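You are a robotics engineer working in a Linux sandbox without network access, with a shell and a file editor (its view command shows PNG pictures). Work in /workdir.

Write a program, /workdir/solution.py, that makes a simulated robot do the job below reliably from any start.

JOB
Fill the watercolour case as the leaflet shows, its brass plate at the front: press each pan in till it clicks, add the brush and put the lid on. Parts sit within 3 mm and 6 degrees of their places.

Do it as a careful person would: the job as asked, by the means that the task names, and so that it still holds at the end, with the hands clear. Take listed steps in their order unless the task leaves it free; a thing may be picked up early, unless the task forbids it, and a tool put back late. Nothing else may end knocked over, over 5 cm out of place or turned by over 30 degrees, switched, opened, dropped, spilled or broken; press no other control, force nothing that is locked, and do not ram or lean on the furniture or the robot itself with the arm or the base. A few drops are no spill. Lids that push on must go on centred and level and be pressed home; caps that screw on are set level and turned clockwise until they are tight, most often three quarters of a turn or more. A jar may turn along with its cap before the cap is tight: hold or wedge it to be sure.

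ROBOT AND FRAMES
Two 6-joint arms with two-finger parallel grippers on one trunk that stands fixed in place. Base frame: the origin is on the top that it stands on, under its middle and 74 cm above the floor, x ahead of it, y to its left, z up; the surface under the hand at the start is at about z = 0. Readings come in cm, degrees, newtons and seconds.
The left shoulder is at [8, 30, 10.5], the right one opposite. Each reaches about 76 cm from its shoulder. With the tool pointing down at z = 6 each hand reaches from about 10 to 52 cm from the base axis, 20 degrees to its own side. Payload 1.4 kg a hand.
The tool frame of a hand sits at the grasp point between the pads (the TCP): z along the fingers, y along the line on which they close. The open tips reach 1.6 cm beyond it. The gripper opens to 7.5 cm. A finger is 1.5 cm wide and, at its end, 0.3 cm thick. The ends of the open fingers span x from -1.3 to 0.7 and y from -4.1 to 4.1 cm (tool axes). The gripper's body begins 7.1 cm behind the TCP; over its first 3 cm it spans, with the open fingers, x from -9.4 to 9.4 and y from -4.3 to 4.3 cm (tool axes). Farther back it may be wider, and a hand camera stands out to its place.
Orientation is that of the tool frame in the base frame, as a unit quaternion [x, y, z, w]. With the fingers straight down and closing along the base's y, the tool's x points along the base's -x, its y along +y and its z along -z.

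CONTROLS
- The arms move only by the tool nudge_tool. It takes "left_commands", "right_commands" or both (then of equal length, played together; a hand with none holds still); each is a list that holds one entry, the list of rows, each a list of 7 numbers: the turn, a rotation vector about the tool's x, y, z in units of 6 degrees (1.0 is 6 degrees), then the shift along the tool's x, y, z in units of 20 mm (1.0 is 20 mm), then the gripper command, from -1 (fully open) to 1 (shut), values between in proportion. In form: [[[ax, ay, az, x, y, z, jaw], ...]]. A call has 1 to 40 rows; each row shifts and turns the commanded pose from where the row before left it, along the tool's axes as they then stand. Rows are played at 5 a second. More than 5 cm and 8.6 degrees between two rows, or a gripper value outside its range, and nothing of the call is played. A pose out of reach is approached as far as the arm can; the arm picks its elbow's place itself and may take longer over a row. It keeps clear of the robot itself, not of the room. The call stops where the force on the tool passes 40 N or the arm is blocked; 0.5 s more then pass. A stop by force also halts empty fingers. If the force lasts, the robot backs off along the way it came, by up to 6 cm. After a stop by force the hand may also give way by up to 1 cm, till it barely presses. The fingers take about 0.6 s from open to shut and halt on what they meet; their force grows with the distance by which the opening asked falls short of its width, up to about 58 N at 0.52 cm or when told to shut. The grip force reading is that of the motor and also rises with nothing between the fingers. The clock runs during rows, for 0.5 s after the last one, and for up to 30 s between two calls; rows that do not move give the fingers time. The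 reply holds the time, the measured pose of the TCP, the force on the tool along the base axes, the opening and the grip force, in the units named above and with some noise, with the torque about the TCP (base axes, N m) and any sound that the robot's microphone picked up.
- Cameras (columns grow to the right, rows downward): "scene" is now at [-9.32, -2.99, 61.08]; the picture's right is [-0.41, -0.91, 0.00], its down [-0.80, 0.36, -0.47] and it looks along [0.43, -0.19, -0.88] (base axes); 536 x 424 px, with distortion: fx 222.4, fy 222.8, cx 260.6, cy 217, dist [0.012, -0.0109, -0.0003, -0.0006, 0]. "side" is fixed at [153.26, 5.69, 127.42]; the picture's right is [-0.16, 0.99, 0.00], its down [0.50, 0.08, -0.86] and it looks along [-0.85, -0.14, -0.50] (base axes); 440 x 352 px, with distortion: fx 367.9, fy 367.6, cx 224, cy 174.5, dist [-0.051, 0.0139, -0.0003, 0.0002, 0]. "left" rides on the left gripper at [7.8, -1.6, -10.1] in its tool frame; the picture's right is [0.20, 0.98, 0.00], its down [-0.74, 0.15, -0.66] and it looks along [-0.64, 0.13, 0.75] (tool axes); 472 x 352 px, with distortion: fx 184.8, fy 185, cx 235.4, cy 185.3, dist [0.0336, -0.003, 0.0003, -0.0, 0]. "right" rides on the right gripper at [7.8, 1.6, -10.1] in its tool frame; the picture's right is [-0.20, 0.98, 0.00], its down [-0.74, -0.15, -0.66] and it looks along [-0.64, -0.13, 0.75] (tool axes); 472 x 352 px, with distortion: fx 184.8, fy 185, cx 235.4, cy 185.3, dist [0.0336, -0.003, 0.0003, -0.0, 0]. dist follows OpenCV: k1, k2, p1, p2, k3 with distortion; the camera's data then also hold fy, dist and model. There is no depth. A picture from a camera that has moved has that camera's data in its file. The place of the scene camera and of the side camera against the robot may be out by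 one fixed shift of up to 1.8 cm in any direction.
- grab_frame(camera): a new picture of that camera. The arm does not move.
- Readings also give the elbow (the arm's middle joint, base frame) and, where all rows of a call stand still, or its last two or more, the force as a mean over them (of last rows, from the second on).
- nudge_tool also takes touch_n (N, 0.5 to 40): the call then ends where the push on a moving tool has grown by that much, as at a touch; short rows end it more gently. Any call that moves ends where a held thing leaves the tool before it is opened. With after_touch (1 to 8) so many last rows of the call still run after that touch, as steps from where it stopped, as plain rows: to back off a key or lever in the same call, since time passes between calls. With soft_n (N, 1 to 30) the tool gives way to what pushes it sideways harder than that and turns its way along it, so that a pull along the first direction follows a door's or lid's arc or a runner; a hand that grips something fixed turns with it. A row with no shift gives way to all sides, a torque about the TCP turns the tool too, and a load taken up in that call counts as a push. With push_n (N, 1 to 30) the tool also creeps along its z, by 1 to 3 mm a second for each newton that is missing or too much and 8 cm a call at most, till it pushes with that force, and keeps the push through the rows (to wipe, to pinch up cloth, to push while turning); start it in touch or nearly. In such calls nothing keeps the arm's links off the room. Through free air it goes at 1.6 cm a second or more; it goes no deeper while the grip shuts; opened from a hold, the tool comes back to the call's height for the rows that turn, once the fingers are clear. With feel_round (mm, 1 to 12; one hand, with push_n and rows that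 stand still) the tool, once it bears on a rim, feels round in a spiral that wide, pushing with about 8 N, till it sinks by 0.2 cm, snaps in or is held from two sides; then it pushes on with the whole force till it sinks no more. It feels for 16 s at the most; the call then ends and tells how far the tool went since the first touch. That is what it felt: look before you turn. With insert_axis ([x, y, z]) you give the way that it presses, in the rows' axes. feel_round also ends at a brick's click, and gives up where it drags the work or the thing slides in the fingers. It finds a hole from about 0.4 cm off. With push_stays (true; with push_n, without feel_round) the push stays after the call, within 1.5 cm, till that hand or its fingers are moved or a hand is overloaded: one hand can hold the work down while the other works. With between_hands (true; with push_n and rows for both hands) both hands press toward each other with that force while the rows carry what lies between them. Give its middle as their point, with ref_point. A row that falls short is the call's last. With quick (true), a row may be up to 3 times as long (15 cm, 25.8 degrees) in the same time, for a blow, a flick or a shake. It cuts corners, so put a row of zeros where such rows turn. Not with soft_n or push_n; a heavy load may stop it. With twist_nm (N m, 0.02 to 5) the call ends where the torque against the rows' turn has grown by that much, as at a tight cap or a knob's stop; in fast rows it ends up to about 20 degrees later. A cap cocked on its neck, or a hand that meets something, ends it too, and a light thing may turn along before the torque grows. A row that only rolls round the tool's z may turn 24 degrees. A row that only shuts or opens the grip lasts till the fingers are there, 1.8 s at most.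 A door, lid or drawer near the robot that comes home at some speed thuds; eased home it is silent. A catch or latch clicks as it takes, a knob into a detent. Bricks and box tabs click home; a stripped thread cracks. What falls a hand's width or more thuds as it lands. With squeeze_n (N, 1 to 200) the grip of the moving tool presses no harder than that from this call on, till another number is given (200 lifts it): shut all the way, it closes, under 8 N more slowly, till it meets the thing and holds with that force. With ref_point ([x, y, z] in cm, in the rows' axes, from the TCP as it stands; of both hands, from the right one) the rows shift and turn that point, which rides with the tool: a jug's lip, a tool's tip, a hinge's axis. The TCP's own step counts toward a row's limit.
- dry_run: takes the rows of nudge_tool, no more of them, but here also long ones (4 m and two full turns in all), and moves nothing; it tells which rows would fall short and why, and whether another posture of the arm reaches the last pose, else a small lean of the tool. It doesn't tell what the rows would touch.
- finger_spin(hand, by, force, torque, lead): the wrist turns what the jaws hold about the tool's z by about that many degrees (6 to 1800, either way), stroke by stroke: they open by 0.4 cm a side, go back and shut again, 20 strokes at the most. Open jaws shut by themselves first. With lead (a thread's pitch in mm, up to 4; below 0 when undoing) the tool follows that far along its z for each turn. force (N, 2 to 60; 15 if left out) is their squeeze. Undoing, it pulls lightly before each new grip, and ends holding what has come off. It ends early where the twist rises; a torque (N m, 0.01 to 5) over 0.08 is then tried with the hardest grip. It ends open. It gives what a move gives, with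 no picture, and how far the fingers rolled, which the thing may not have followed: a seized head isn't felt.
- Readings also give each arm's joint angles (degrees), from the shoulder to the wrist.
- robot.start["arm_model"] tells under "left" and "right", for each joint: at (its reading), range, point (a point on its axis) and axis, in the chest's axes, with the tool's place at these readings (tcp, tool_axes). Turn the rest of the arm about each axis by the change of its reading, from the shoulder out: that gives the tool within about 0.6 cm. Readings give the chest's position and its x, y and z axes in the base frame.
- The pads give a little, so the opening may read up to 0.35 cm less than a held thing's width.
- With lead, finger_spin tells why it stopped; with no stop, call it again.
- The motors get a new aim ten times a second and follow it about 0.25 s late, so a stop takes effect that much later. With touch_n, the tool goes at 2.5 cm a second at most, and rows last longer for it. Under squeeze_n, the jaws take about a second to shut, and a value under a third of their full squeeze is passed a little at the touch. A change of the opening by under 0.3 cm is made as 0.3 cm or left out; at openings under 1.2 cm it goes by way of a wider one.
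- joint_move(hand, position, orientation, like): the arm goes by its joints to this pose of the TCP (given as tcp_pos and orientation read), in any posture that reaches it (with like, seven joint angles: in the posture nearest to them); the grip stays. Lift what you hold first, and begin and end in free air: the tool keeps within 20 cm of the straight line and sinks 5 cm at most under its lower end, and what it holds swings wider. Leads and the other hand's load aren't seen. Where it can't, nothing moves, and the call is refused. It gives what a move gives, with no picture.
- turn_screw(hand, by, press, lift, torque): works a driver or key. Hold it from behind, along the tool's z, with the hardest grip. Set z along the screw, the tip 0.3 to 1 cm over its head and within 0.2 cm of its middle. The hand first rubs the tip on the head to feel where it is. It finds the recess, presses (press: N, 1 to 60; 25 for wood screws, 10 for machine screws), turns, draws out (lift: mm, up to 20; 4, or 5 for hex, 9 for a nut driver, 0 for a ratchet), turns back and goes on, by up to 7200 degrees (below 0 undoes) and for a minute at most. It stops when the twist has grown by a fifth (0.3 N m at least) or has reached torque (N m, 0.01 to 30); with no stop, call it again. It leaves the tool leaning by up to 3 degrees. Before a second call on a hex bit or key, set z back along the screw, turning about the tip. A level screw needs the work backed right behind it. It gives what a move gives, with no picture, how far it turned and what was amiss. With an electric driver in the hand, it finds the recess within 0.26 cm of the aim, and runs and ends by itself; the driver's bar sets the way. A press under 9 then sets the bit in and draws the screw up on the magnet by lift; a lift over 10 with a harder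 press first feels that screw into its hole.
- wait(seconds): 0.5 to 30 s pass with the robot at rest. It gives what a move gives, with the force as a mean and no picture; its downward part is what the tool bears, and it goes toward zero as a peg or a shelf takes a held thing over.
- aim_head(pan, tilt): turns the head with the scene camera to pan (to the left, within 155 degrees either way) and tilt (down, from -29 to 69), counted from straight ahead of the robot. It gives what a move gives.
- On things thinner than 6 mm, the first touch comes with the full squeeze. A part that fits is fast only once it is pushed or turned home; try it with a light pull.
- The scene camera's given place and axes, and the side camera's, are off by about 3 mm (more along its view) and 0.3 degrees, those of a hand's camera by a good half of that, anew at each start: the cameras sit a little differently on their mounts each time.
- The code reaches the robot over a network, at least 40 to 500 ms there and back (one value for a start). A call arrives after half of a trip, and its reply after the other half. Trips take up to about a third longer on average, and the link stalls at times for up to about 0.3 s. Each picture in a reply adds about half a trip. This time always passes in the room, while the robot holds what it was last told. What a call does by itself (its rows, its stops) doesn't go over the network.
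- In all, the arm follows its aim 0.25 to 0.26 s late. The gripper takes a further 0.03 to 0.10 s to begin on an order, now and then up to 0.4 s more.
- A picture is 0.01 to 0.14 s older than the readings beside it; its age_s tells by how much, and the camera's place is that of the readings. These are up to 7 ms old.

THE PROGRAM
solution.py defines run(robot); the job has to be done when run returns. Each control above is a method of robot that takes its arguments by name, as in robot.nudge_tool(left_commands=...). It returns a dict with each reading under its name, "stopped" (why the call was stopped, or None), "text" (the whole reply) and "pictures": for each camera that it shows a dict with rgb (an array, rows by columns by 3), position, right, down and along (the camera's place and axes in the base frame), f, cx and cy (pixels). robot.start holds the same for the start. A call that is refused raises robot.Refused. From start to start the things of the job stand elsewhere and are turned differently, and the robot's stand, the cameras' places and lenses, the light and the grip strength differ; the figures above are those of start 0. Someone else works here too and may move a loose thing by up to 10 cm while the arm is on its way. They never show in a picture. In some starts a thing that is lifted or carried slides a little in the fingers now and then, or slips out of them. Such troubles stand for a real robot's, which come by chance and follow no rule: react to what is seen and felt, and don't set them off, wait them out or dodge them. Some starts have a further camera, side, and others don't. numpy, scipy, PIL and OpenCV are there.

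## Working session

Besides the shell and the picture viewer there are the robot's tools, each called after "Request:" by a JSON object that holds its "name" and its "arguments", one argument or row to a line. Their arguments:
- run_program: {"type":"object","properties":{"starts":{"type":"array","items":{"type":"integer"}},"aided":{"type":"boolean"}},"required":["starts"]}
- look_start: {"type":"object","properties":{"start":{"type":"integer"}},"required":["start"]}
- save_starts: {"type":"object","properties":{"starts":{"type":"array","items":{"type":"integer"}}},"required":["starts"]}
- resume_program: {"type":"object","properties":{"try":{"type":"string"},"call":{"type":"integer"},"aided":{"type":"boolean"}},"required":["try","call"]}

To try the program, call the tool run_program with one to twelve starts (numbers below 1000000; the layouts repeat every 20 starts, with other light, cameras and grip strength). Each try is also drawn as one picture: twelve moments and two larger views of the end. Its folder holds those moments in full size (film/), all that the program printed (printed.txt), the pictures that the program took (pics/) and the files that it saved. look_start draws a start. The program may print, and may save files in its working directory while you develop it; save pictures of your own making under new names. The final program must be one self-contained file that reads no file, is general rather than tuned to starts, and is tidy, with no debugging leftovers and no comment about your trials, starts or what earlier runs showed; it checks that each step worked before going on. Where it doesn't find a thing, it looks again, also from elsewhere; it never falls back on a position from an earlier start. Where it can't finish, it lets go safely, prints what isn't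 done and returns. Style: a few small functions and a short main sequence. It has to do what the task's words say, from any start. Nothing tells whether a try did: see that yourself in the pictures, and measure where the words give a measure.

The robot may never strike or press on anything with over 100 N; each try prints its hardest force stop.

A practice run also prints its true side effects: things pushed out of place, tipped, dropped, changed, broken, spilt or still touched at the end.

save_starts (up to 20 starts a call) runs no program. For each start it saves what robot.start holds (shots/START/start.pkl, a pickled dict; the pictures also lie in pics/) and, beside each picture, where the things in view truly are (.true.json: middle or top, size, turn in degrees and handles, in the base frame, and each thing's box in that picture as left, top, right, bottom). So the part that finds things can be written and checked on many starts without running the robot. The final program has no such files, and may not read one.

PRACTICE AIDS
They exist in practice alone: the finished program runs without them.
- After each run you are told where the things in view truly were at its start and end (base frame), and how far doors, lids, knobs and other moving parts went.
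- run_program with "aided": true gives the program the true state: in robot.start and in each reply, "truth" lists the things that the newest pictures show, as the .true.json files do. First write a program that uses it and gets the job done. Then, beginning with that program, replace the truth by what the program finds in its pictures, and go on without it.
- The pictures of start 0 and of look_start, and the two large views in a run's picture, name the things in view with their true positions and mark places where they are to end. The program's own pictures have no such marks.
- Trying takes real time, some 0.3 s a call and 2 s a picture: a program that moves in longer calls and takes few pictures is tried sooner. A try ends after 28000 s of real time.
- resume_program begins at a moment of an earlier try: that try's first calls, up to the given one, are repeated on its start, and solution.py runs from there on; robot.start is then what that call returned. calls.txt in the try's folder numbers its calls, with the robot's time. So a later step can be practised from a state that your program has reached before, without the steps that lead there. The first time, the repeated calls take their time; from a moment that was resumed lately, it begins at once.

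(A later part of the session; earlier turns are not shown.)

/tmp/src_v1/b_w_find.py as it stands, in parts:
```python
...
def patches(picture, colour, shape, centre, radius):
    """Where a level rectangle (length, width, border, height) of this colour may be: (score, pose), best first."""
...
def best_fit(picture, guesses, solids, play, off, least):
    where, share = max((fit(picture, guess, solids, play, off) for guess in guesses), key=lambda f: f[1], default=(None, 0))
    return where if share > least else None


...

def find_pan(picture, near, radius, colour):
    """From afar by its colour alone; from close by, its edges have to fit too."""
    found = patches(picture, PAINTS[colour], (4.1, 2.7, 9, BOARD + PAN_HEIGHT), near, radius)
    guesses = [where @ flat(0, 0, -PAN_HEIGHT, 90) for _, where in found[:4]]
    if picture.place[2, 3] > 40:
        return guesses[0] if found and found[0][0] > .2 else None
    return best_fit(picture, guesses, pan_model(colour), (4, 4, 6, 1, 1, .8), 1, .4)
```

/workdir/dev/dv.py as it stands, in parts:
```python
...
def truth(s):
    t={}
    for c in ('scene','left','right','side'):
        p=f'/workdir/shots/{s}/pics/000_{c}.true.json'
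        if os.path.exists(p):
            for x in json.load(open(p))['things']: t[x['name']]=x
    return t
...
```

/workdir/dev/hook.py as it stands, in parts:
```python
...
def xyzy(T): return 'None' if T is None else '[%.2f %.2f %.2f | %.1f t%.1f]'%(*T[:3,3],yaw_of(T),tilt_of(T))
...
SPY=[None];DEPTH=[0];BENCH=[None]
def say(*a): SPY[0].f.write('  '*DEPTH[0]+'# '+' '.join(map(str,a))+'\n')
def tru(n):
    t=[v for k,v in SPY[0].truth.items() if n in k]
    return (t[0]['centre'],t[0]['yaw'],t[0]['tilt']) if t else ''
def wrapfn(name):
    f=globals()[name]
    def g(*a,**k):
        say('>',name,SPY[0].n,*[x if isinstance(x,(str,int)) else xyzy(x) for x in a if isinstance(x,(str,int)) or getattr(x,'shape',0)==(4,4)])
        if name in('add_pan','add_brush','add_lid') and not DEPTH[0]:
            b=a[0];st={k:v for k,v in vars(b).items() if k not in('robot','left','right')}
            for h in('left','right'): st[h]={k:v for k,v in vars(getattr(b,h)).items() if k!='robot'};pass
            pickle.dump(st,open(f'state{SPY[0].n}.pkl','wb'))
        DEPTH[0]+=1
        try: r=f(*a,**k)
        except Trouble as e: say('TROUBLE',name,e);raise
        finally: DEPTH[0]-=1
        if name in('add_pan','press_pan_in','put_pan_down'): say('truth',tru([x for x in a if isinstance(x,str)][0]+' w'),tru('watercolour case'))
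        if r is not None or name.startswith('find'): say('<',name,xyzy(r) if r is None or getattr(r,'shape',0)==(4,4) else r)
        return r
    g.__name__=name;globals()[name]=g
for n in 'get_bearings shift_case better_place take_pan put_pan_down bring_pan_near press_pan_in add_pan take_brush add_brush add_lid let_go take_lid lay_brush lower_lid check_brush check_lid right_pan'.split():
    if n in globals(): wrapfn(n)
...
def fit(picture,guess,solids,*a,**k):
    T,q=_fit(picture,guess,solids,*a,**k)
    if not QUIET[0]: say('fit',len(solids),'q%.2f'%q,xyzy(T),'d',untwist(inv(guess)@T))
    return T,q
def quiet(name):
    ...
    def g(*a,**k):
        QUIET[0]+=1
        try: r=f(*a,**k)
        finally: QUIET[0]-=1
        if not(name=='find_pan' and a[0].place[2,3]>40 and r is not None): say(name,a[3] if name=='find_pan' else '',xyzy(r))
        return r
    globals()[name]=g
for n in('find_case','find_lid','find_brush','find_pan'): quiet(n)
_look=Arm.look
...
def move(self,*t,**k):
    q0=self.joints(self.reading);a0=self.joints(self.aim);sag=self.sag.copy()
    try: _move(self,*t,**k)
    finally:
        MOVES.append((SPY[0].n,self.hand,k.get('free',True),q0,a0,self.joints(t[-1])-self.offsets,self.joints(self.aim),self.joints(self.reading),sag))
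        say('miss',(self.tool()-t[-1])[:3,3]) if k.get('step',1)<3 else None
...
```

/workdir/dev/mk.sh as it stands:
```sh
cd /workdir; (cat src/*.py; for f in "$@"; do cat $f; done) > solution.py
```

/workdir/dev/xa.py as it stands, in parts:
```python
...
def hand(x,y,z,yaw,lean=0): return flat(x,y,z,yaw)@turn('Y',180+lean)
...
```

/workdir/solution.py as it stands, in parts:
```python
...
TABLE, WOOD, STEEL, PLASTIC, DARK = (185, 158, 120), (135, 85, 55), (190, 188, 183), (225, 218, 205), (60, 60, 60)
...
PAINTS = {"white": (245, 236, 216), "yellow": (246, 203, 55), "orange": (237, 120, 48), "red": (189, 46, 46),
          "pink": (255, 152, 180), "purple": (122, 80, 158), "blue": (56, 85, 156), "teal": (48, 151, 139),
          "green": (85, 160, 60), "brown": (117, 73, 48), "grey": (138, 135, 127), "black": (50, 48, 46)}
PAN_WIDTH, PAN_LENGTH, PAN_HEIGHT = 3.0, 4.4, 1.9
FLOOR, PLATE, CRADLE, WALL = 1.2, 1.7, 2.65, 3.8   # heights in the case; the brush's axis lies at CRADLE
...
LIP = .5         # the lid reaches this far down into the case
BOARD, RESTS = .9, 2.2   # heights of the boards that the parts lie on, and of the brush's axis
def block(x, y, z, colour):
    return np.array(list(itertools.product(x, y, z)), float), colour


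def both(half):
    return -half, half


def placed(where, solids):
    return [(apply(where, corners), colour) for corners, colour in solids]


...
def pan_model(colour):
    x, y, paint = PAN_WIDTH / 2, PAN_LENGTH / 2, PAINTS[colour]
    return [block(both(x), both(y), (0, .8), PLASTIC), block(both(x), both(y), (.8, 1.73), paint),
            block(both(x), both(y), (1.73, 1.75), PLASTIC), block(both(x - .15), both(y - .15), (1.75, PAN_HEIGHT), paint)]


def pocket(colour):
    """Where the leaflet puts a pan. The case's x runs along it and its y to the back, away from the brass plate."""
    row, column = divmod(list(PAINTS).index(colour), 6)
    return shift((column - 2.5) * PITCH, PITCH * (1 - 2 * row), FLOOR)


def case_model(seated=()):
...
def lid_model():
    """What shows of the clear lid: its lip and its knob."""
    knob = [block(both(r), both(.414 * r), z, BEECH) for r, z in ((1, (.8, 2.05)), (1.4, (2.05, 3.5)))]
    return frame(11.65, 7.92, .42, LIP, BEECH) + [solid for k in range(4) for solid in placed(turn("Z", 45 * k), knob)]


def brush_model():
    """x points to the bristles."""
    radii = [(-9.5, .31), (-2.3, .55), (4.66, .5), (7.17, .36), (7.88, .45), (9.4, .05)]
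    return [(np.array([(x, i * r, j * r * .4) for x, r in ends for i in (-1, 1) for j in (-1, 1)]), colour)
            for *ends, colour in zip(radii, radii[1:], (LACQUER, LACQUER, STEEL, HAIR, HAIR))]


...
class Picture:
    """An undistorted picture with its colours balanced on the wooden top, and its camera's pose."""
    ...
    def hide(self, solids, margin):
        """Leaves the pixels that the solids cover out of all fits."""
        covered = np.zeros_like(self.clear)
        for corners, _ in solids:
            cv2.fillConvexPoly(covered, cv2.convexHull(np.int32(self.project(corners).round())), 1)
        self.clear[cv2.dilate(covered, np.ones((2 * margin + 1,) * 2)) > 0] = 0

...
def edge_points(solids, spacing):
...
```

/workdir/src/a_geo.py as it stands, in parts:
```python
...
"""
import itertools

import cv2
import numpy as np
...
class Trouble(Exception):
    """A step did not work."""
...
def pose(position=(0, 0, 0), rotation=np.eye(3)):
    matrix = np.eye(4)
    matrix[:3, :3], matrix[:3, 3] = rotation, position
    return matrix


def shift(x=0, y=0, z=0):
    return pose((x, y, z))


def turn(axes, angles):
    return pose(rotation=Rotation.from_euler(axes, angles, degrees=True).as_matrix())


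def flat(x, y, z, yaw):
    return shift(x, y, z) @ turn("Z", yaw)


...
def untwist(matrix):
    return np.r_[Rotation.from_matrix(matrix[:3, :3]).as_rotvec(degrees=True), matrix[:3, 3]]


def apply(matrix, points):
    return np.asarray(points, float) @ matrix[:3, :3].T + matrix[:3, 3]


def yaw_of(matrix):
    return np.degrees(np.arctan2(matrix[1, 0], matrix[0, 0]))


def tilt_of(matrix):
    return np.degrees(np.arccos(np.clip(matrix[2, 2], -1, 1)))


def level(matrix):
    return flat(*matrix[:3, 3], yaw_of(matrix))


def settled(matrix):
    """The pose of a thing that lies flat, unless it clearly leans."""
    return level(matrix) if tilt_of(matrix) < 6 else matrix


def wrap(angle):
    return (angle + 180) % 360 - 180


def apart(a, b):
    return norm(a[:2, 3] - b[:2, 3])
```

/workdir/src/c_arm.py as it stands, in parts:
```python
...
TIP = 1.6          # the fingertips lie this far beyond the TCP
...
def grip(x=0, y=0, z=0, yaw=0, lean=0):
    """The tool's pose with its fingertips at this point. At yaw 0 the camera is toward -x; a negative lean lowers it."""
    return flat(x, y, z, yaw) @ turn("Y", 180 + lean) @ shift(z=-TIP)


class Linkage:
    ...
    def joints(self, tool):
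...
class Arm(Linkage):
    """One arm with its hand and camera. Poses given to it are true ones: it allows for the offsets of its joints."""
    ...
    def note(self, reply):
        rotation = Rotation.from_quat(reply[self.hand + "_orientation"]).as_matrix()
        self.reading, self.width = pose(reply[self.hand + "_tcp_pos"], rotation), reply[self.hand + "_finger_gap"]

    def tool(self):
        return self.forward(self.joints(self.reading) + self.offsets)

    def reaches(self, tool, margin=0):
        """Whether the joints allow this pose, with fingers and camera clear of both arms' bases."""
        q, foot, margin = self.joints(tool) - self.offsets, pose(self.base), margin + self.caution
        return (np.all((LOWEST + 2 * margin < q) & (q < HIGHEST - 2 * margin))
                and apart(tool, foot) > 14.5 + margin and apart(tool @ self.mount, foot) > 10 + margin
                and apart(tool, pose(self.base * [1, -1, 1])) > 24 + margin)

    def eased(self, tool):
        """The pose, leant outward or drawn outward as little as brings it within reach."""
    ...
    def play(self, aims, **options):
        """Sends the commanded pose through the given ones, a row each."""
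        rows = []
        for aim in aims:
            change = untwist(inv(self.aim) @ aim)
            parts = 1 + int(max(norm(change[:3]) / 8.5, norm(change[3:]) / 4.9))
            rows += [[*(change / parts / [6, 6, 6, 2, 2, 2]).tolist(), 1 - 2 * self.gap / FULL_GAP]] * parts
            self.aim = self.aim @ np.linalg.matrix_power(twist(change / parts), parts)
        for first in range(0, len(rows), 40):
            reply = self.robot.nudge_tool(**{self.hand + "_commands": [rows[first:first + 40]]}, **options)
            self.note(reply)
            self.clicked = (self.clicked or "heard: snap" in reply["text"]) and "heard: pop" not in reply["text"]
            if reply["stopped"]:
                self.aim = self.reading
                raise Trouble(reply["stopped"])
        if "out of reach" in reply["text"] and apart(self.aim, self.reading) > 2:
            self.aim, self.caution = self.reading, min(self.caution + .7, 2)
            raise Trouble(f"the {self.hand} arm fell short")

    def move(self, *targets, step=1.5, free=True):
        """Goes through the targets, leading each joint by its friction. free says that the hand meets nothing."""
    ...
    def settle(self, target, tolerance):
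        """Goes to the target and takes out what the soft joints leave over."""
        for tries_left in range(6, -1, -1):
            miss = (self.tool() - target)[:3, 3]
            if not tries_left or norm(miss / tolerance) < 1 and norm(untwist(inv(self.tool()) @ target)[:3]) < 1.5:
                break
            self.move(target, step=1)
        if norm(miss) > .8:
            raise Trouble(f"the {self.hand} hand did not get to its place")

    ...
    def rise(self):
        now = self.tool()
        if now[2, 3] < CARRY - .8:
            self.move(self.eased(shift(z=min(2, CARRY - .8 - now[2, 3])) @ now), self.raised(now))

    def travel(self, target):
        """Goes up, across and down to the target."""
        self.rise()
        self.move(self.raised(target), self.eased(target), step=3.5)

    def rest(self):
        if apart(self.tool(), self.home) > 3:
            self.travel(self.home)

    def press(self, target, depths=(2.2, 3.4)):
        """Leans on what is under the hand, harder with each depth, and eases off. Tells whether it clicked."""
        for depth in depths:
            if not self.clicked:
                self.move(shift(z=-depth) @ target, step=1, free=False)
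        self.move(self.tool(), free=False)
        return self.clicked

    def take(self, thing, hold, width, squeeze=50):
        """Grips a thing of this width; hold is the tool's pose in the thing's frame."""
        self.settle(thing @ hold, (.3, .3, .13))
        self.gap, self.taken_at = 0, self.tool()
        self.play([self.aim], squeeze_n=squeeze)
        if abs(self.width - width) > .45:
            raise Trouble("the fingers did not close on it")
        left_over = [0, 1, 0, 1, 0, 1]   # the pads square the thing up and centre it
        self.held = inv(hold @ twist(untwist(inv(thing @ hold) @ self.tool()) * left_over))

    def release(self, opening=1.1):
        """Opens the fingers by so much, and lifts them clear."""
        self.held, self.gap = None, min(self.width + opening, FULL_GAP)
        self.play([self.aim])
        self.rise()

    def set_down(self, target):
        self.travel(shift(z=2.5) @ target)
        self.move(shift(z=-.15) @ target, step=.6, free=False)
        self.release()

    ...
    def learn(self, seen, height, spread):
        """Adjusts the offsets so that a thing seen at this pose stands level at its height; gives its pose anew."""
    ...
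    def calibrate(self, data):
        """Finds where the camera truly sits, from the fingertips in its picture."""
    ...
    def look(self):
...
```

```bash
cd /workdir; python3 - <<'E'
def sub(f,a,b,n=1):
    s=open(f).read();assert a in s,(f,a);open(f,'w').write(s.replace(a,b,n))
f='src/c_arm.py'
sub(f,'''            reply = self.robot.nudge_tool(**{self.hand + "_commands": [rows[first:first + 40]]}, **options)
            self.note(reply)
            self.clicked = (self.clicked or "heard: snap" in reply["text"]) and "heard: pop" not in reply["text"]
            if reply["stopped"]:
                self.aim = self.reading
                raise Trouble(reply["stopped"])
        if "out of reach" in reply["text"] and apart(self.aim, self.reading) > 2:
            self.aim, self.caution = self.reading, min(self.caution + .7, 2)
            raise Trouble(f"the {self.hand} arm fell short")
''','''            self.send(rows[first:first + 40], options)

    def send(self, rows, options):
        try:
            reply = self.robot.nudge_tool(**{self.hand + "_commands": [rows]}, **options)
        except self.robot.Refused as refusal:
            self.aim = self.reading
            raise Trouble(refusal)
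        self.note(reply)
        self.clicked = (self.clicked or "heard: snap" in reply["text"]) and "heard: pop" not in reply["text"]
        slipped = self.held is not None and (self.width < .3 or "left the tool" in reply["text"])
        short = "out of reach" in reply["text"] and apart(self.aim, self.reading) > 2
        if slipped:
            self.held = None
        if short:
            self.caution = min(self.caution + .7, 2)
        if reply["stopped"] or slipped or short:
            self.aim = self.reading
            raise Trouble(reply["stopped"] or f"the {self.hand} hand " + ("lost its hold" if slipped else "fell short"))
''')
sub(f,'''        """Goes to the target and takes out what the soft joints leave over."""
        for tries_left in range(6, -1, -1):
            miss = (self.tool() - target)[:3, 3]
            if not tries_left or norm(miss / tolerance) < 1 and norm(untwist(inv(self.tool()) @ target)[:3]) < 1.5:
                break
            self.move(target, step=1)
        if norm(miss) > .8:
''','''        """Goes to the target and takes out what the soft joints leave over; tolerance is along the tool's axes."""
        for tries_left in range(6, -1, -1):
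            miss = untwist(inv(target) @ self.tool())
            if not tries_left or norm(miss[3:] / tolerance) < 1 and norm(miss[:3]) < 1.5:
                break
            self.move(target, step=1)
        if norm(miss[3:]) > .8:
''')
sub(f,'self.gap, self.taken_at = 0, self.tool()','self.gap, self.taken_at, self.clicked = 0, self.tool(), False')
f='src/b_w_find.py'
s=open(f).read();s=s[:s.index('def find_pan')]+'''def pan_guesses(picture, near, radius, colour, least):
    """Where a pan may be by its colour alone, the likeliest place first."""
    found = patches(picture, PAINTS[colour], (4.1, 2.7, 9, BOARD + PAN_HEIGHT), near, radius)
    return [where @ flat(0, 0, -PAN_HEIGHT, 90) for score, where in found[:5] if score > least]


'''
open(f,'w').write(s)
sub('src/a_geo.py','import itertools\n','import itertools\nfrom contextlib import suppress\n')
E
cat > src/d_job.py <<'E'
# ---------------------------------------------------------------- keeping track of the things

WORKPLACE = np.array([28.0, -15.0])   # the middle of the area in which the search begins
CASE_HALF, PAN_HALF = np.array([12.5, 8.8]), np.array([PAN_WIDTH, PAN_LENGTH]) / 2


def clearances(where, half, points):
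    """How far each point is outside a level rectangle with these half sides."""
    own = abs(apply(inv(level(where)), points)[:, :2]) - half
    return norm(np.maximum(own, 0), axis=1) + np.minimum(own.max(1), 0)


def facing(thing, like):
    """Of the two poses of a thing that looks the same turned round, the one nearer to like."""
    return thing if thing[:3, 0] @ like[:3, 0] > 0 else thing @ turn("Z", 180)


class Bench:
    """The two arms and the last known poses of the things."""

    def __init__(self, robot):
        self.robot, self.left, self.right = robot, Arm(robot, "left"), Arm(robot, "right")
        self.right.home = self.right.eased(grip(26, -52, 9, -20))
        self.head_error = np.zeros(3)
        self.case = self.lid = self.brush = None
        self.pans = {}       # the loose ones
        self.cells = []      # where pans lay at first, on their board
        self.seated = []
        self.mishaps = 0     # in the present step
        self.strays = []     # where a hand last let go of something in such a mishap
        self.brush_slip = 0  # how far the brush ends up along its axis from where it is aimed

    def overview(self):
        """Takes the arms aside and gives the head camera's picture."""
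        self.left.rest()
        self.right.rest()
        picture = Picture(self.robot.grab_frame(camera="scene")["pictures"]["scene"])
        picture.place[:3, 3] -= self.head_error
        picture.hide(self.left.solids(self.left.reading) + self.right.solids(self.right.reading), 0)
        return picture

    def views(self, near):
        """Pictures from the right hand, from several spots round a place."""
        foot = self.right.base * [1, 1, 0]
        for x, y, roll in ((0, 0, 0), (0, 0, 70), (0, 0, -70), (-9, 0, 0), (9, 0, 0), (0, 10, 0), (0, -10, 0)):
            x, y = near + [x, y] - foot[:2]
            bearing, radius = np.clip(np.degrees(np.arctan2(y, x)), -65, 60), np.clip(np.hypot(x, y), 21, 40)
            self.right.travel(pose(foot) @ turn("Z", bearing) @ grip(radius, 0, 10, -roll))
            yield self.right.look()

    def seek(self, name, find, places, pictures=()):
        """Looks for a thing round each of the places, first in the given pictures and then with the right hand."""
        for near in places:
            for picture in itertools.chain(pictures, self.views(near)):
                found = find(picture, near, 24)
                if found is not None:
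                    return found
        raise Trouble(f"the {name} was not found")

    def find_case(self, picture, near, radius):
        return find_case(picture, near, radius, self.seated)

    def find_pan(self, picture, near, radius, colour):
        """In a hand's picture; neither another pan nor an empty pocket will do."""
        for guess in pan_guesses(picture, near, radius, colour, 0):
            pan = best_fit(picture, [guess], pan_model(colour), (4, 4, 6, 1, 1, .8), 1, .4)
            if (pan is not None and pan[2, 3] > (.7 if self.in_case(pan) else -.8)
                    and all(norm((pan - other)[:3, 3]) > 1.5 for other in self.other_pans(colour))):
                return pan
        return None

    def survey(self):
        """Finds the case and the loose pans anew."""
        picture = self.overview()
        case = self.seek("case", self.find_case, [WORKPLACE if self.case is None else self.case[:2, 3]], [picture])
        self.case = flat(*case[:2, 3], 0, yaw_of(case))
        picture.hide(placed(case, case_model()), 1)
        if self.lid is not None:
            picture.hide(placed(self.lid, [block(both(13), both(9), (0, 1), DARK)]), 1)
        near = np.mean([cell[:2, 3] for cell in self.cells], 0) if self.cells else case[:2, 3] + [0, 28]
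        self.pans = {colour: pan for colour in PAINTS if colour not in self.seated
                     for pan in pan_guesses(picture, near, 27, colour, .2)[:1]}
        return case

    def sight_case(self, picture, around=()):
        """Fits the case in the right hand's picture, which also trues the arm."""
        case, share = fit(picture, self.case, case_model(self.seated), (2, 2, 2, 1, 1, 1), 1.3, around)
        if share < .5:
            raise Trouble("the case is not where it was")
        return case

    def true_up(self, picture):
        """Trues the right arm against the case."""
        self.case = self.right.learn(self.sight_case(picture), 0, (.3, .3, .1))

    def sight_held(self, solids, play):
        """Fits what the right hand holds, and the case under it."""
        arm = self.right
        picture = arm.look()
        thing, share = fit(picture, arm.tool() @ arm.held, solids, play, .5, placed(self.case, case_model(self.seated)))
        if share > .4:
            arm.held = inv(arm.tool()) @ thing
        picture.hide(placed(arm.tool() @ arm.held, solids), 2)
        self.true_up(picture)

    def in_case(self, thing):
        return clearances(self.case, CASE_HALF, [thing[:3, 3]])[0] < 0

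    def other_pans(self, colour):
        return [pan for other, pan in self.pans.items() if other != colour] + [self.case @ pocket(c) for c in self.seated]

    def room(self, points, colour):
        """How far these points are from the other pans and the case's walls, where those stand higher."""
        height = points[:, 2].min()
        rooms = [clearances(pan, PAN_HALF, points) for pan in self.other_pans(colour) if pan[2, 3] + PAN_HEIGHT > height]
        if height < WALL:
            rooms.append(abs(clearances(self.case, CASE_HALF - .4, points)) - .4)
        return np.min(rooms, initial=3)


def sight(arm, thing, solids, play, name):
    """Fits a thing that should be near this pose in a new picture from the hand."""
    thing, share = fit(arm.look(), thing, solids, play, .8)
    if share < .4:
        raise Trouble(f"the {name} is not where it was")
    return thing


def get_bearings(bench):
    """Trues the arms and the head camera against the case, and finds the lid, the brush and the pans."""
    for arm in (bench.left, bench.right):
        arm.calibrate(bench.robot.start["pictures"][arm.hand])
    before, right = bench.survey(), bench.right
    bench.case = right.learn(bench.seek("case", bench.find_case, [before[:2, 3]]), 0, (.3, .3, .1))
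    right.travel(grip(*bench.case[:2, 3], 7, 80))
    bench.true_up(right.look())
    by_hand = bench.case
    bench.lid = bench.seek("lid", find_lid, [by_hand[:2, 3] - [0, 27]], [bench.overview()])
    bench.brush = bench.seek("brush", find_brush, [bench.lid[:2, 3] - [0, 10]])
    after = bench.survey()
    if apart(before, after) > .6:
        raise Trouble("the case was moved")
    bench.head_error += after[:3, 3] - by_hand[:3, 3]
    bench.survey()
    bench.cells = list(bench.pans.values())


# ---------------------------------------------------------------- the case

PAN_GRIP = 1.1   # how high above a pan's foot the fingertips take it, so that they stay clear of the steel plate
LEANS = (-6, -13, -20)


def brush_grip(bench, case, margin):
    """A grip that reaches both the brush and its place in the case, or None."""
    for lean, x, yaw in itertools.product((0, 10, -10, 20), (0, 1.5), (0, 180)):
        hold = grip(x, 0, -.5, yaw, lean)
        places = [case @ shift(z=z) @ hold for z in (CRADLE, 6)]
        if bench.right.reaches(bench.brush @ hold) and all(bench.right.reaches(place, margin) for place in places):
            return hold
    return None


def workable(bench, case, margin):
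    """Whether the brass plate is at the front and the right hand reaches all places in the case."""
    places = [case @ pocket(colour) @ grip(0, 0, PAN_GRIP, 180, LEANS[1]) for colour in PAINTS if colour not in bench.seated]
    return (abs(wrap(yaw_of(case) + 90)) < 30 and all(bench.right.reaches(place, margin) for place in places)
            and (bench.brush is None or brush_grip(bench, case, margin) is not None))


def better_place(bench):
    """A workable pose for the case, near the present one and clear of the boards."""
    x, y = bench.case[:2, 3]
    pans = [pan[:3, 3] for pan in bench.cells + list(bench.pans.values())]
    rim = edge_points(placed(bench.lid, [block(*map(both, CASE_HALF), (0, .1), DARK)]), 1)[0]

    def cost(case):
        room = min(clearances(case, CASE_HALF, pans).min() - 3.5, clearances(case, CASE_HALF, rim).min() - 1.5)
        return apart(case, bench.case) + abs(yaw_of(case) + 90) / 10 + 10 * max(2 - room, 0)

    places = itertools.product(np.arange(24, max(x, 30) + 1), y + np.arange(-12, 13), [0], (-90, -80, -70))
    for case in sorted(itertools.starmap(flat, places), key=cost):
        if workable(bench, case, 2):
            return case
    raise Trouble("there is no room for the case")


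def shift_case(bench, goal):
    """Takes the case by a wall and carries it to the goal, or as far toward it as the wrist turns."""
    arm, start = bench.right, level(bench.case)
    way, angle = goal[:3, 3] - start[:3, 3], wrap(yaw_of(goal) - yaw_of(start))
    walls = [(0, -8.4, 0), (0, 8.4, 0), (12.1, 0, 90), (-12.1, 0, 90)]
    for part, (x, y, yaw), flip in itertools.product((1, .6, .3), walls, (0, 180)):
        hold = grip(x, y, PLATE + .4, yaw + flip)
        stations = [pose(way * t) @ start @ turn("Z", angle * t) for t in np.linspace(0, part, 7)]
        if all(arm.reaches(shift(z=2) @ station @ hold, 1.5) for station in stations):
            break
    else:
        raise Trouble("no wall of the case is within reach")
    arm.gap = 2.6
    for go, height in ((arm.travel, 4), (arm.move, 2.5)):
        go(shift(z=height) @ bench.case @ hold)
        bench.true_up(arm.look())
    arm.settle(shift(z=2.2) @ bench.case @ hold, .4)
    arm.take(bench.case, hold, .78, 200)
    arm.held = None   # after a mishap it is let go where it is
    arm.move(*[shift(z=2.5) @ station @ hold for station in stations], step=1, free=False)
    arm.move(stations[-1] @ hold, step=.7, free=False)
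    arm.release(1.8)
    bench.case = stations[-1]


def ready_case(bench):
    """Looks at everything anew, and sets the case so that it can be worked on."""
    bench.survey()
    for _ in range(4):
        if workable(bench, bench.case, .7):
            return
        shift_case(bench, better_place(bench))
        bench.survey()
    raise Trouble("the case could not be set straight")


def fit_in(bench, seat, solids, half, way, lift, play):
    """Dips a corner of the held thing into its seat in the case, draws it against the rim, levels it and presses.

    way says which corner, and lift how much higher the opposite sides are meanwhile. Tells whether it clicked.
    """
    arm, corner, slopes = bench.right, shift(*way * half), way * np.degrees(lift / half / 2)

    def at(x, y, z, pitch=1, roll=1):
        tilt = corner @ turn("XY", [-roll * slopes[1], pitch * slopes[0]]) @ inv(corner)
        return bench.case @ seat @ shift(*way * [x, y], z) @ tilt @ inv(arm.held)

    for go, height in ((arm.travel, 3.8), (arm.move, 2.2)):
        go(at(-.35, -.35, height))
        bench.sight_held(solids, play)
    arm.settle(at(-.35, -.35, 2.1), .35)
    arm.settle(at(-.35, -.35, .9), (.17, .17, .3))
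    for station in ((-.35, -.35, -.1), (.6, .6, -.35), (.6, .5, -.4, 1, 0), (.5, .1, -.6, 0, 0)):
        arm.move(at(*station), step=.5, free=False)
    inside = (inv(bench.case @ seat) @ arm.tool() @ arm.held)[2, 3] < .45
    return arm.press(at(0, 0, 0, 0, 0), (2.2, 3.4) if inside else (2.2,))


# ---------------------------------------------------------------- the pans

def pan_width(hold):
    return PAN_LENGTH if abs(hold[1, 1]) > .7 else PAN_WIDTH


def finger_room(bench, colour, pan, hold):
    tips = [(x, side * (pan_width(hold) / 2 + .9), TIP) for x in (-.8, 0, .7) for side in (-1, 1)]
    return bench.room(apply(pan @ hold, tips), colour)


def pan_grips(bench, arm, colour, pan, yaws):
    """The grips that reach a pan and leave room for the fingers; yaws 0 and 180 take it by its ends."""
    holds = [grip(0, 0, PAN_GRIP, yaw, lean) for lean in LEANS for yaw in yaws]
    if arm is bench.right and apart(pan, bench.left.home) < 18:
        return []
    return [hold for hold in holds if arm.reaches(pan @ hold, 1.5) and finger_room(bench, colour, pan, hold) > .35]


def take_pan(bench, arm, colour, hold):
    """Picks a pan up, and gives the pose that it had."""
    pan = bench.pans[colour]
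    arm.gap = pan_width(hold) + 1.4
    arm.travel(shift(z=3.8) @ pan @ hold)
    seen = bench.find_pan(arm.look(), pan[:2, 3], 4, colour)
    if seen is None:
        raise Trouble(f"the {colour} pan is not where it was")
    pan = facing(seen, pan)
    if tilt_of(pan) < 9 and any(apart(pan, cell) < 2 for cell in bench.cells):
        pan = level(arm.learn(pan, BOARD, (2, 2, .2)))
    for height in (2.4, 1.4):
        arm.move(shift(z=height) @ settled(pan) @ hold)
        pan = settled(sight(arm, settled(pan), pan_model(colour), (.7, .7, 4, .6, .6, .3), f"{colour} pan"))
    arm.settle(shift(z=1.3) @ pan @ hold, (.35, .35, .6))
    arm.take(pan, hold, pan_width(hold) - .1)
    return pan


def free_cell(bench, arm, colour, hold):
    """A free place on the board that this arm reaches, and from which the right hand can take the pan by its ends."""
    outline = [(x, y, 0) for x in both(PAN_HALF[0]) for y in both(PAN_HALF[1])] + [(0, 0, 0)]
    spots = [flat(*cell[:2, 3], BOARD, yaw) for cell in bench.cells for yaw in (90, -90)]
    spots = [spot for spot in spots if bench.room(apply(spot, outline), colour) > 1 and not bench.in_case(spot)
             and arm.reaches(spot @ hold, 1) and pan_grips(bench, bench.right, colour, spot, (0, 180))]
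    return min(spots, key=lambda spot: apart(spot, bench.case) / 3 - bench.room(apply(spot, outline), colour), default=None)


def bring_pan_near(bench, colour):
    """Moves a pan that the right hand cannot take by its ends to where it can."""
    pan = bench.pans[colour]

    def strain(option):
        arm, hold = option
        lean = tilt_of(hold @ turn("X", 180))
        return abs(arm.joints(pan @ hold)[5]) / 60 + lean / 20 - min(finger_room(bench, colour, pan, hold), 1)

    options = [(arm, hold) for arm in (bench.left, bench.right) for hold in pan_grips(bench, arm, colour, pan, (90, 270, 0, 180))]
    for arm, hold in sorted(options, key=strain):
        spot = free_cell(bench, arm, colour, hold)
        if spot is not None:
            (bench.left if arm is bench.right else bench.right).rest()
            error = (take_pan(bench, arm, colour, hold) - pan)[:3, 3] * [1, 1, 0]
            return arm.set_down(pose(error * (norm(error) < 2.5)) @ spot @ inv(arm.held))
    raise Trouble(f"the {colour} pan is out of reach")


def pick_pan(bench, colour):
    """Gets a pan into the right hand, by its ends."""
    search = bench.mishaps % 2 and bench.strays
    for _ in range(3):
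        ready_case(bench)
        if search or colour not in bench.pans:
            found = bench.seek(f"{colour} pan", lambda *view: bench.find_pan(*view, colour), bench.strays or [bench.case[:2, 3]])
            bench.pans[colour], search = settled(found), False
        holds = pan_grips(bench, bench.right, colour, bench.pans[colour], (0, 180))
        if holds:
            return take_pan(bench, bench.right, colour, holds[0])
        bring_pan_near(bench, colour)
    raise Trouble(f"the {colour} pan could not be brought within reach")


def press_with_fingertips(bench, colour):
    """For a pan that lies in its pocket but has not clicked."""
    arm, hold = bench.right, pocket(colour) @ grip(0, 0, PAN_HEIGHT, 180, LEANS[1])
    arm.travel(shift(z=2.5) @ bench.case @ hold)
    picture = arm.look()
    case = bench.sight_case(picture)
    pan, _ = fit(picture, case @ pocket(colour), pan_model(colour), (2, 2, 2, .3, .3, .3), .6, placed(case, case_model(bench.seated)))
    if apart(pan, case @ pocket(colour)) < .5:
        arm.gap = 2.2
        arm.settle(shift(z=1.2) @ case @ hold, .3)
        arm.press(case @ hold, (0, 2.2, 3.6))
        arm.rise()


def add_pan(bench, colour):
    arm, seat = bench.right, pocket(colour)
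    pick_pan(bench, colour)
    arm.held = facing(arm.held, inv(grip(yaw=180)))
    for side in (1, -1):
        if fit_in(bench, seat, pan_model(colour), PAN_HALF, np.array([-np.sign(seat[0, 3]), side]), .4, (.3, 2, .3, .3, .05, .2)):
            break
    bench.strays = [arm.tool()[:2, 3]]
    arm.release()
    if not arm.clicked:
        press_with_fingertips(bench, colour)
    if not arm.clicked:
        raise Trouble(f"the {colour} pan did not click")
    bench.seated.append(colour)


# ---------------------------------------------------------------- the brush and the lid

def take_brush(bench):
    arm, solids = bench.right, brush_model()
    bench.brush = brush = bench.seek("brush", find_brush, bench.strays + [bench.brush[:2, 3]])
    hold = brush_grip(bench, bench.case, 0)
    if hold is None:
        raise Trouble("the brush is out of reach")
    arm.gap = 2 if bench.in_case(brush) else 3
    arm.travel(shift(z=4.5) @ level(brush) @ hold @ shift(3))   # from here both ends show
    brush = sight(arm, brush, solids, (.1, 2, 2, 1, .6, .6), "brush")
    arm.move(shift(z=1.8) @ level(brush) @ hold)
    brush = sight(arm, brush, solids, (.1, .3, 2, .03, .5, .03), "brush")
    arm.settle(shift(z=1.4) @ level(brush) @ hold, (.4, .13, .4))
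    arm.take(brush, inv(brush) @ level(brush) @ hold, 1.0, 25)


def add_brush(bench):
    """Lays the brush in its cradles, bristles to the right, and checks it from the side."""
    arm, solids = bench.right, brush_model()

    def at(height):
        return bench.case @ shift(-bench.brush_slip, 0, CRADLE + height) @ inv(arm.held)

    ready_case(bench)
    take_brush(bench)
    for go, height in ((arm.travel, 3.2), (arm.move, 1.6)):
        go(at(height))
        bench.sight_held(solids, (.1, 1, .5, .03, .05, .03))
    arm.settle(at(1.2), (.2, .15, .3))
    arm.settle(at(.25), (.1, .3, .25))
    arm.move(at(-.1), step=.3, free=False)
    bench.strays = [arm.tool()[:2, 3]]
    arm.release(.6)
    arm.travel(bench.case @ grip(0, -2, 6.5, 90))
    picture = arm.look()
    case = bench.sight_case(picture)
    bench.brush, share = fit(picture, case @ shift(z=CRADLE), solids, (.1, 2, 3, 1, .5, .5), 1, placed(case, case_model(bench.seated)))
    miss = untwist(inv(case @ shift(z=CRADLE)) @ bench.brush)
    if share < .5 or norm(miss[:3]) > 3 or abs(miss[4]) > .25 or miss[5] > .45:
        raise Trouble("the brush is not in its cradles")
    if abs(miss[3]) > .18:
        bench.brush_slip += .6 * miss[3]
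        raise Trouble("the brush is not centred")
    bench.brush = None


def take_lid(bench):
    """Takes the lid by its knob, and gives the seat in the case that suits this grip."""
    arm = bench.right
    bench.lid = lid = bench.seek("lid", find_lid, bench.strays + [bench.lid[:2, 3]])
    options = [(grip(z=1.3, yaw=yaw), shift(z=WALL - LIP) @ turn("Z", flip)) for yaw in range(0, 360, 15) for flip in (0, 180)]
    hold, seat = min(options, key=lambda o: max(abs(arm.joints(place @ o[0])[5]) for place in (lid, bench.case @ o[1])))
    arm.gap = 5
    for go, height in ((arm.travel, 4.5), (arm.move, 2.7)):
        go(shift(z=height) @ lid @ hold)
        lid = sight(arm, lid, lid_model(), (2, 2, 2, 1, 1, 1), "lid")
    arm.take(lid, hold, 2.85)
    arm.move(shift(z=5) @ arm.tool())
    return seat


def add_lid(bench):
    """Puts the lid on and checks that none of its corners stands on the rim."""
    arm, solids = bench.right, lid_model()
    ready_case(bench)
    seat = take_lid(bench)
    fit_in(bench, seat, solids, CASE_HALF - .85, np.array([1, 1]) * (-1) ** bench.mishaps, .6, (2, 2, 2, .2, .2, .2))
    bench.strays = [arm.tool()[:2, 3]]
    arm.release(2)
    arm.move(shift(z=4) @ arm.tool())
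    picture = arm.look()
    case = bench.sight_case(picture, placed(bench.case @ seat, solids))
    lid, share = fit(picture, case @ seat, solids, (2, 2, 2, .5, .5, .5), .8, placed(case, case_model(bench.seated)))
    corners = apply(inv(case @ seat) @ lid, [(x, y, 0) for x in both(CASE_HALF[0]) for y in both(CASE_HALF[1])])
    if share < .45 or corners[:, 2].max() > .38 or apart(lid, case) > .3:
        raise Trouble("the lid is not home")


# ---------------------------------------------------------------- the job

def let_go(bench):
    """After a mishap: puts back what a hand still holds, and opens it."""
    for arm in (bench.left, bench.right):
        if arm.gap == 0:
            with suppress(Trouble):
                if arm.held is not None:
                    arm.set_down(arm.taken_at)
            with suppress(Trouble):
                arm.release(1.2 if arm.gap == 0 else 0)
            bench.strays = [arm.tool()[:2, 3]]


def attempt(step, bench, *colour):
    """Does a step, and begins it afresh after a mishap."""
    bench.strays = []
    for bench.mishaps in range(8):
        try:
            return step(bench, *colour)
        except Trouble as trouble:
            reason = str(trouble)
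            print(f"Mishap: {reason}.")
            let_go(bench)
    raise Trouble(reason)


def run(robot):
    bench, colours = Bench(robot), list(PAINTS)
    to_do = [f"the {colour} pan" for colour in colours] + ["the brush", "the lid"]
    try:
        attempt(get_bearings, bench)
        for first in range(0, len(colours), 3):   # the leaflet adds three pans in each of its steps
            for colour in sorted(colours[first:first + 3], key=lambda c: apart(bench.pans.get(c, bench.case), pose(bench.right.base))):
                attempt(add_pan, bench, colour)
                to_do.remove(f"the {colour} pan")
        for step in (add_brush, add_lid):
            attempt(step, bench)
            to_do.pop(0)
        print("Done: the pans are clicked in, the brush is in and the lid is on.")
    except Trouble as trouble:
        print(f"Not done: {', '.join(to_do)}, because {trouble}.")
    for arm in (bench.left, bench.right):
        with suppress(Trouble):
            arm.rest()
E
python3 - <<'E'
s=open('/workdir/dev/hook.py').read()
s=s.replace("take_pan put_pan_down bring_pan_near press_pan_in add_pan take_brush add_brush add_lid let_go take_lid lay_brush lower_lid check_brush check_lid right_pan","take_pan bring_pan_near fit_in press_with_fingertips add_pan take_brush add_brush add_lid let_go take_lid roll_pan")
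s=s.replace("""        if name in('add_pan','press_pan_in','put_pan_down'): say('truth',tru([x for x in a if isinstance(x,str)][0]+' w'),tru('watercolour case'))
""","""        finally_truth(name,a)
""").replace("except Trouble as e: say('TROUBLE',name,e);raise","except Trouble as e: say('TROUBLE',name,e);finally_truth(name,a);raise")
s=s.replace("def wrapfn(name):","""CUR=['']
def rel(n):
    t=[v for k,v in SPY[0].truth.items() if n in k];c=SPY[0].truth.get('watercolour case')
    return (apply(inv(flat(*c['centre'][:2],0,c['yaw'])),t[0]['centre']),wrap(t[0]['yaw']-c['yaw']),t[0]['tilt']) if t and c else ''
def finally_truth(name,a):
    if name in('add_pan','fit_in','bring_pan_near','press_with_fingertips','add_brush','add_lid'): say('truth',name,CUR[0],tru(CUR[0]),'rel',rel(CUR[0]))
def wrapfn(name):""")
s=s.replace("        DEPTH[0]+=1\n","        if name.startswith('add_'): CUR[0]=a[1]+' w' if name=='add_pan' else name[4:]\n        DEPTH[0]+=1\n")
s=s.replace("""        if not(name=='find_pan' and a[0].place[2,3]>40 and r is not None): say(name,a[3] if name=='find_pan' else '',xyzy(r))""","""        say(name,xyzy(r))""")
s=s.replace("('find_case','find_lid','find_brush','find_pan')","('find_case','find_lid','find_brush')")
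s=s.replace("sag=self.sag.copy()","sag=0")
open('/workdir/dev/hook.py','w').write(s)
E
sh dev/mk.sh dev/hook.py; python3 -c "import solution"; python3 -m pyflakes solution.py 2>/dev/null | head; awk 'length>130' src/*.py | wc -l
```

```text
4
```

```bash
cd /workdir; python3 - <<'E'
def sub(f,a,b,n=1):
    s=open(f).read();assert a in s,(f,a);open(f,'w').write(s.replace(a,b,n))
f='src/d_job.py'
sub(f,"            and (bench.brush is None or brush_grip(bench, case, margin) is not None))","            and brush_grip(bench, case, margin) is not None)")
sub(f,"    bench.brush = None\n\n\ndef take_lid","\n\ndef take_lid")
sub(f,"""    hold, seat = min(options, key=lambda o: max(abs(arm.joints(place @ o[0])[5]) for place in (lid, bench.case @ o[1])))
""","""
    def strain(option):
        tools = [place @ option[0] for place in (lid, bench.case @ option[1])]
        return max(abs(arm.joints(tool)[5]) + 180 * (not arm.reaches(tool, 1)) for tool in tools)

    hold, seat = min(options, key=strain)
""")
E
sh dev/mk.sh dev/hook.py; python3 -c "import solution"
```

```text
(no output)
```

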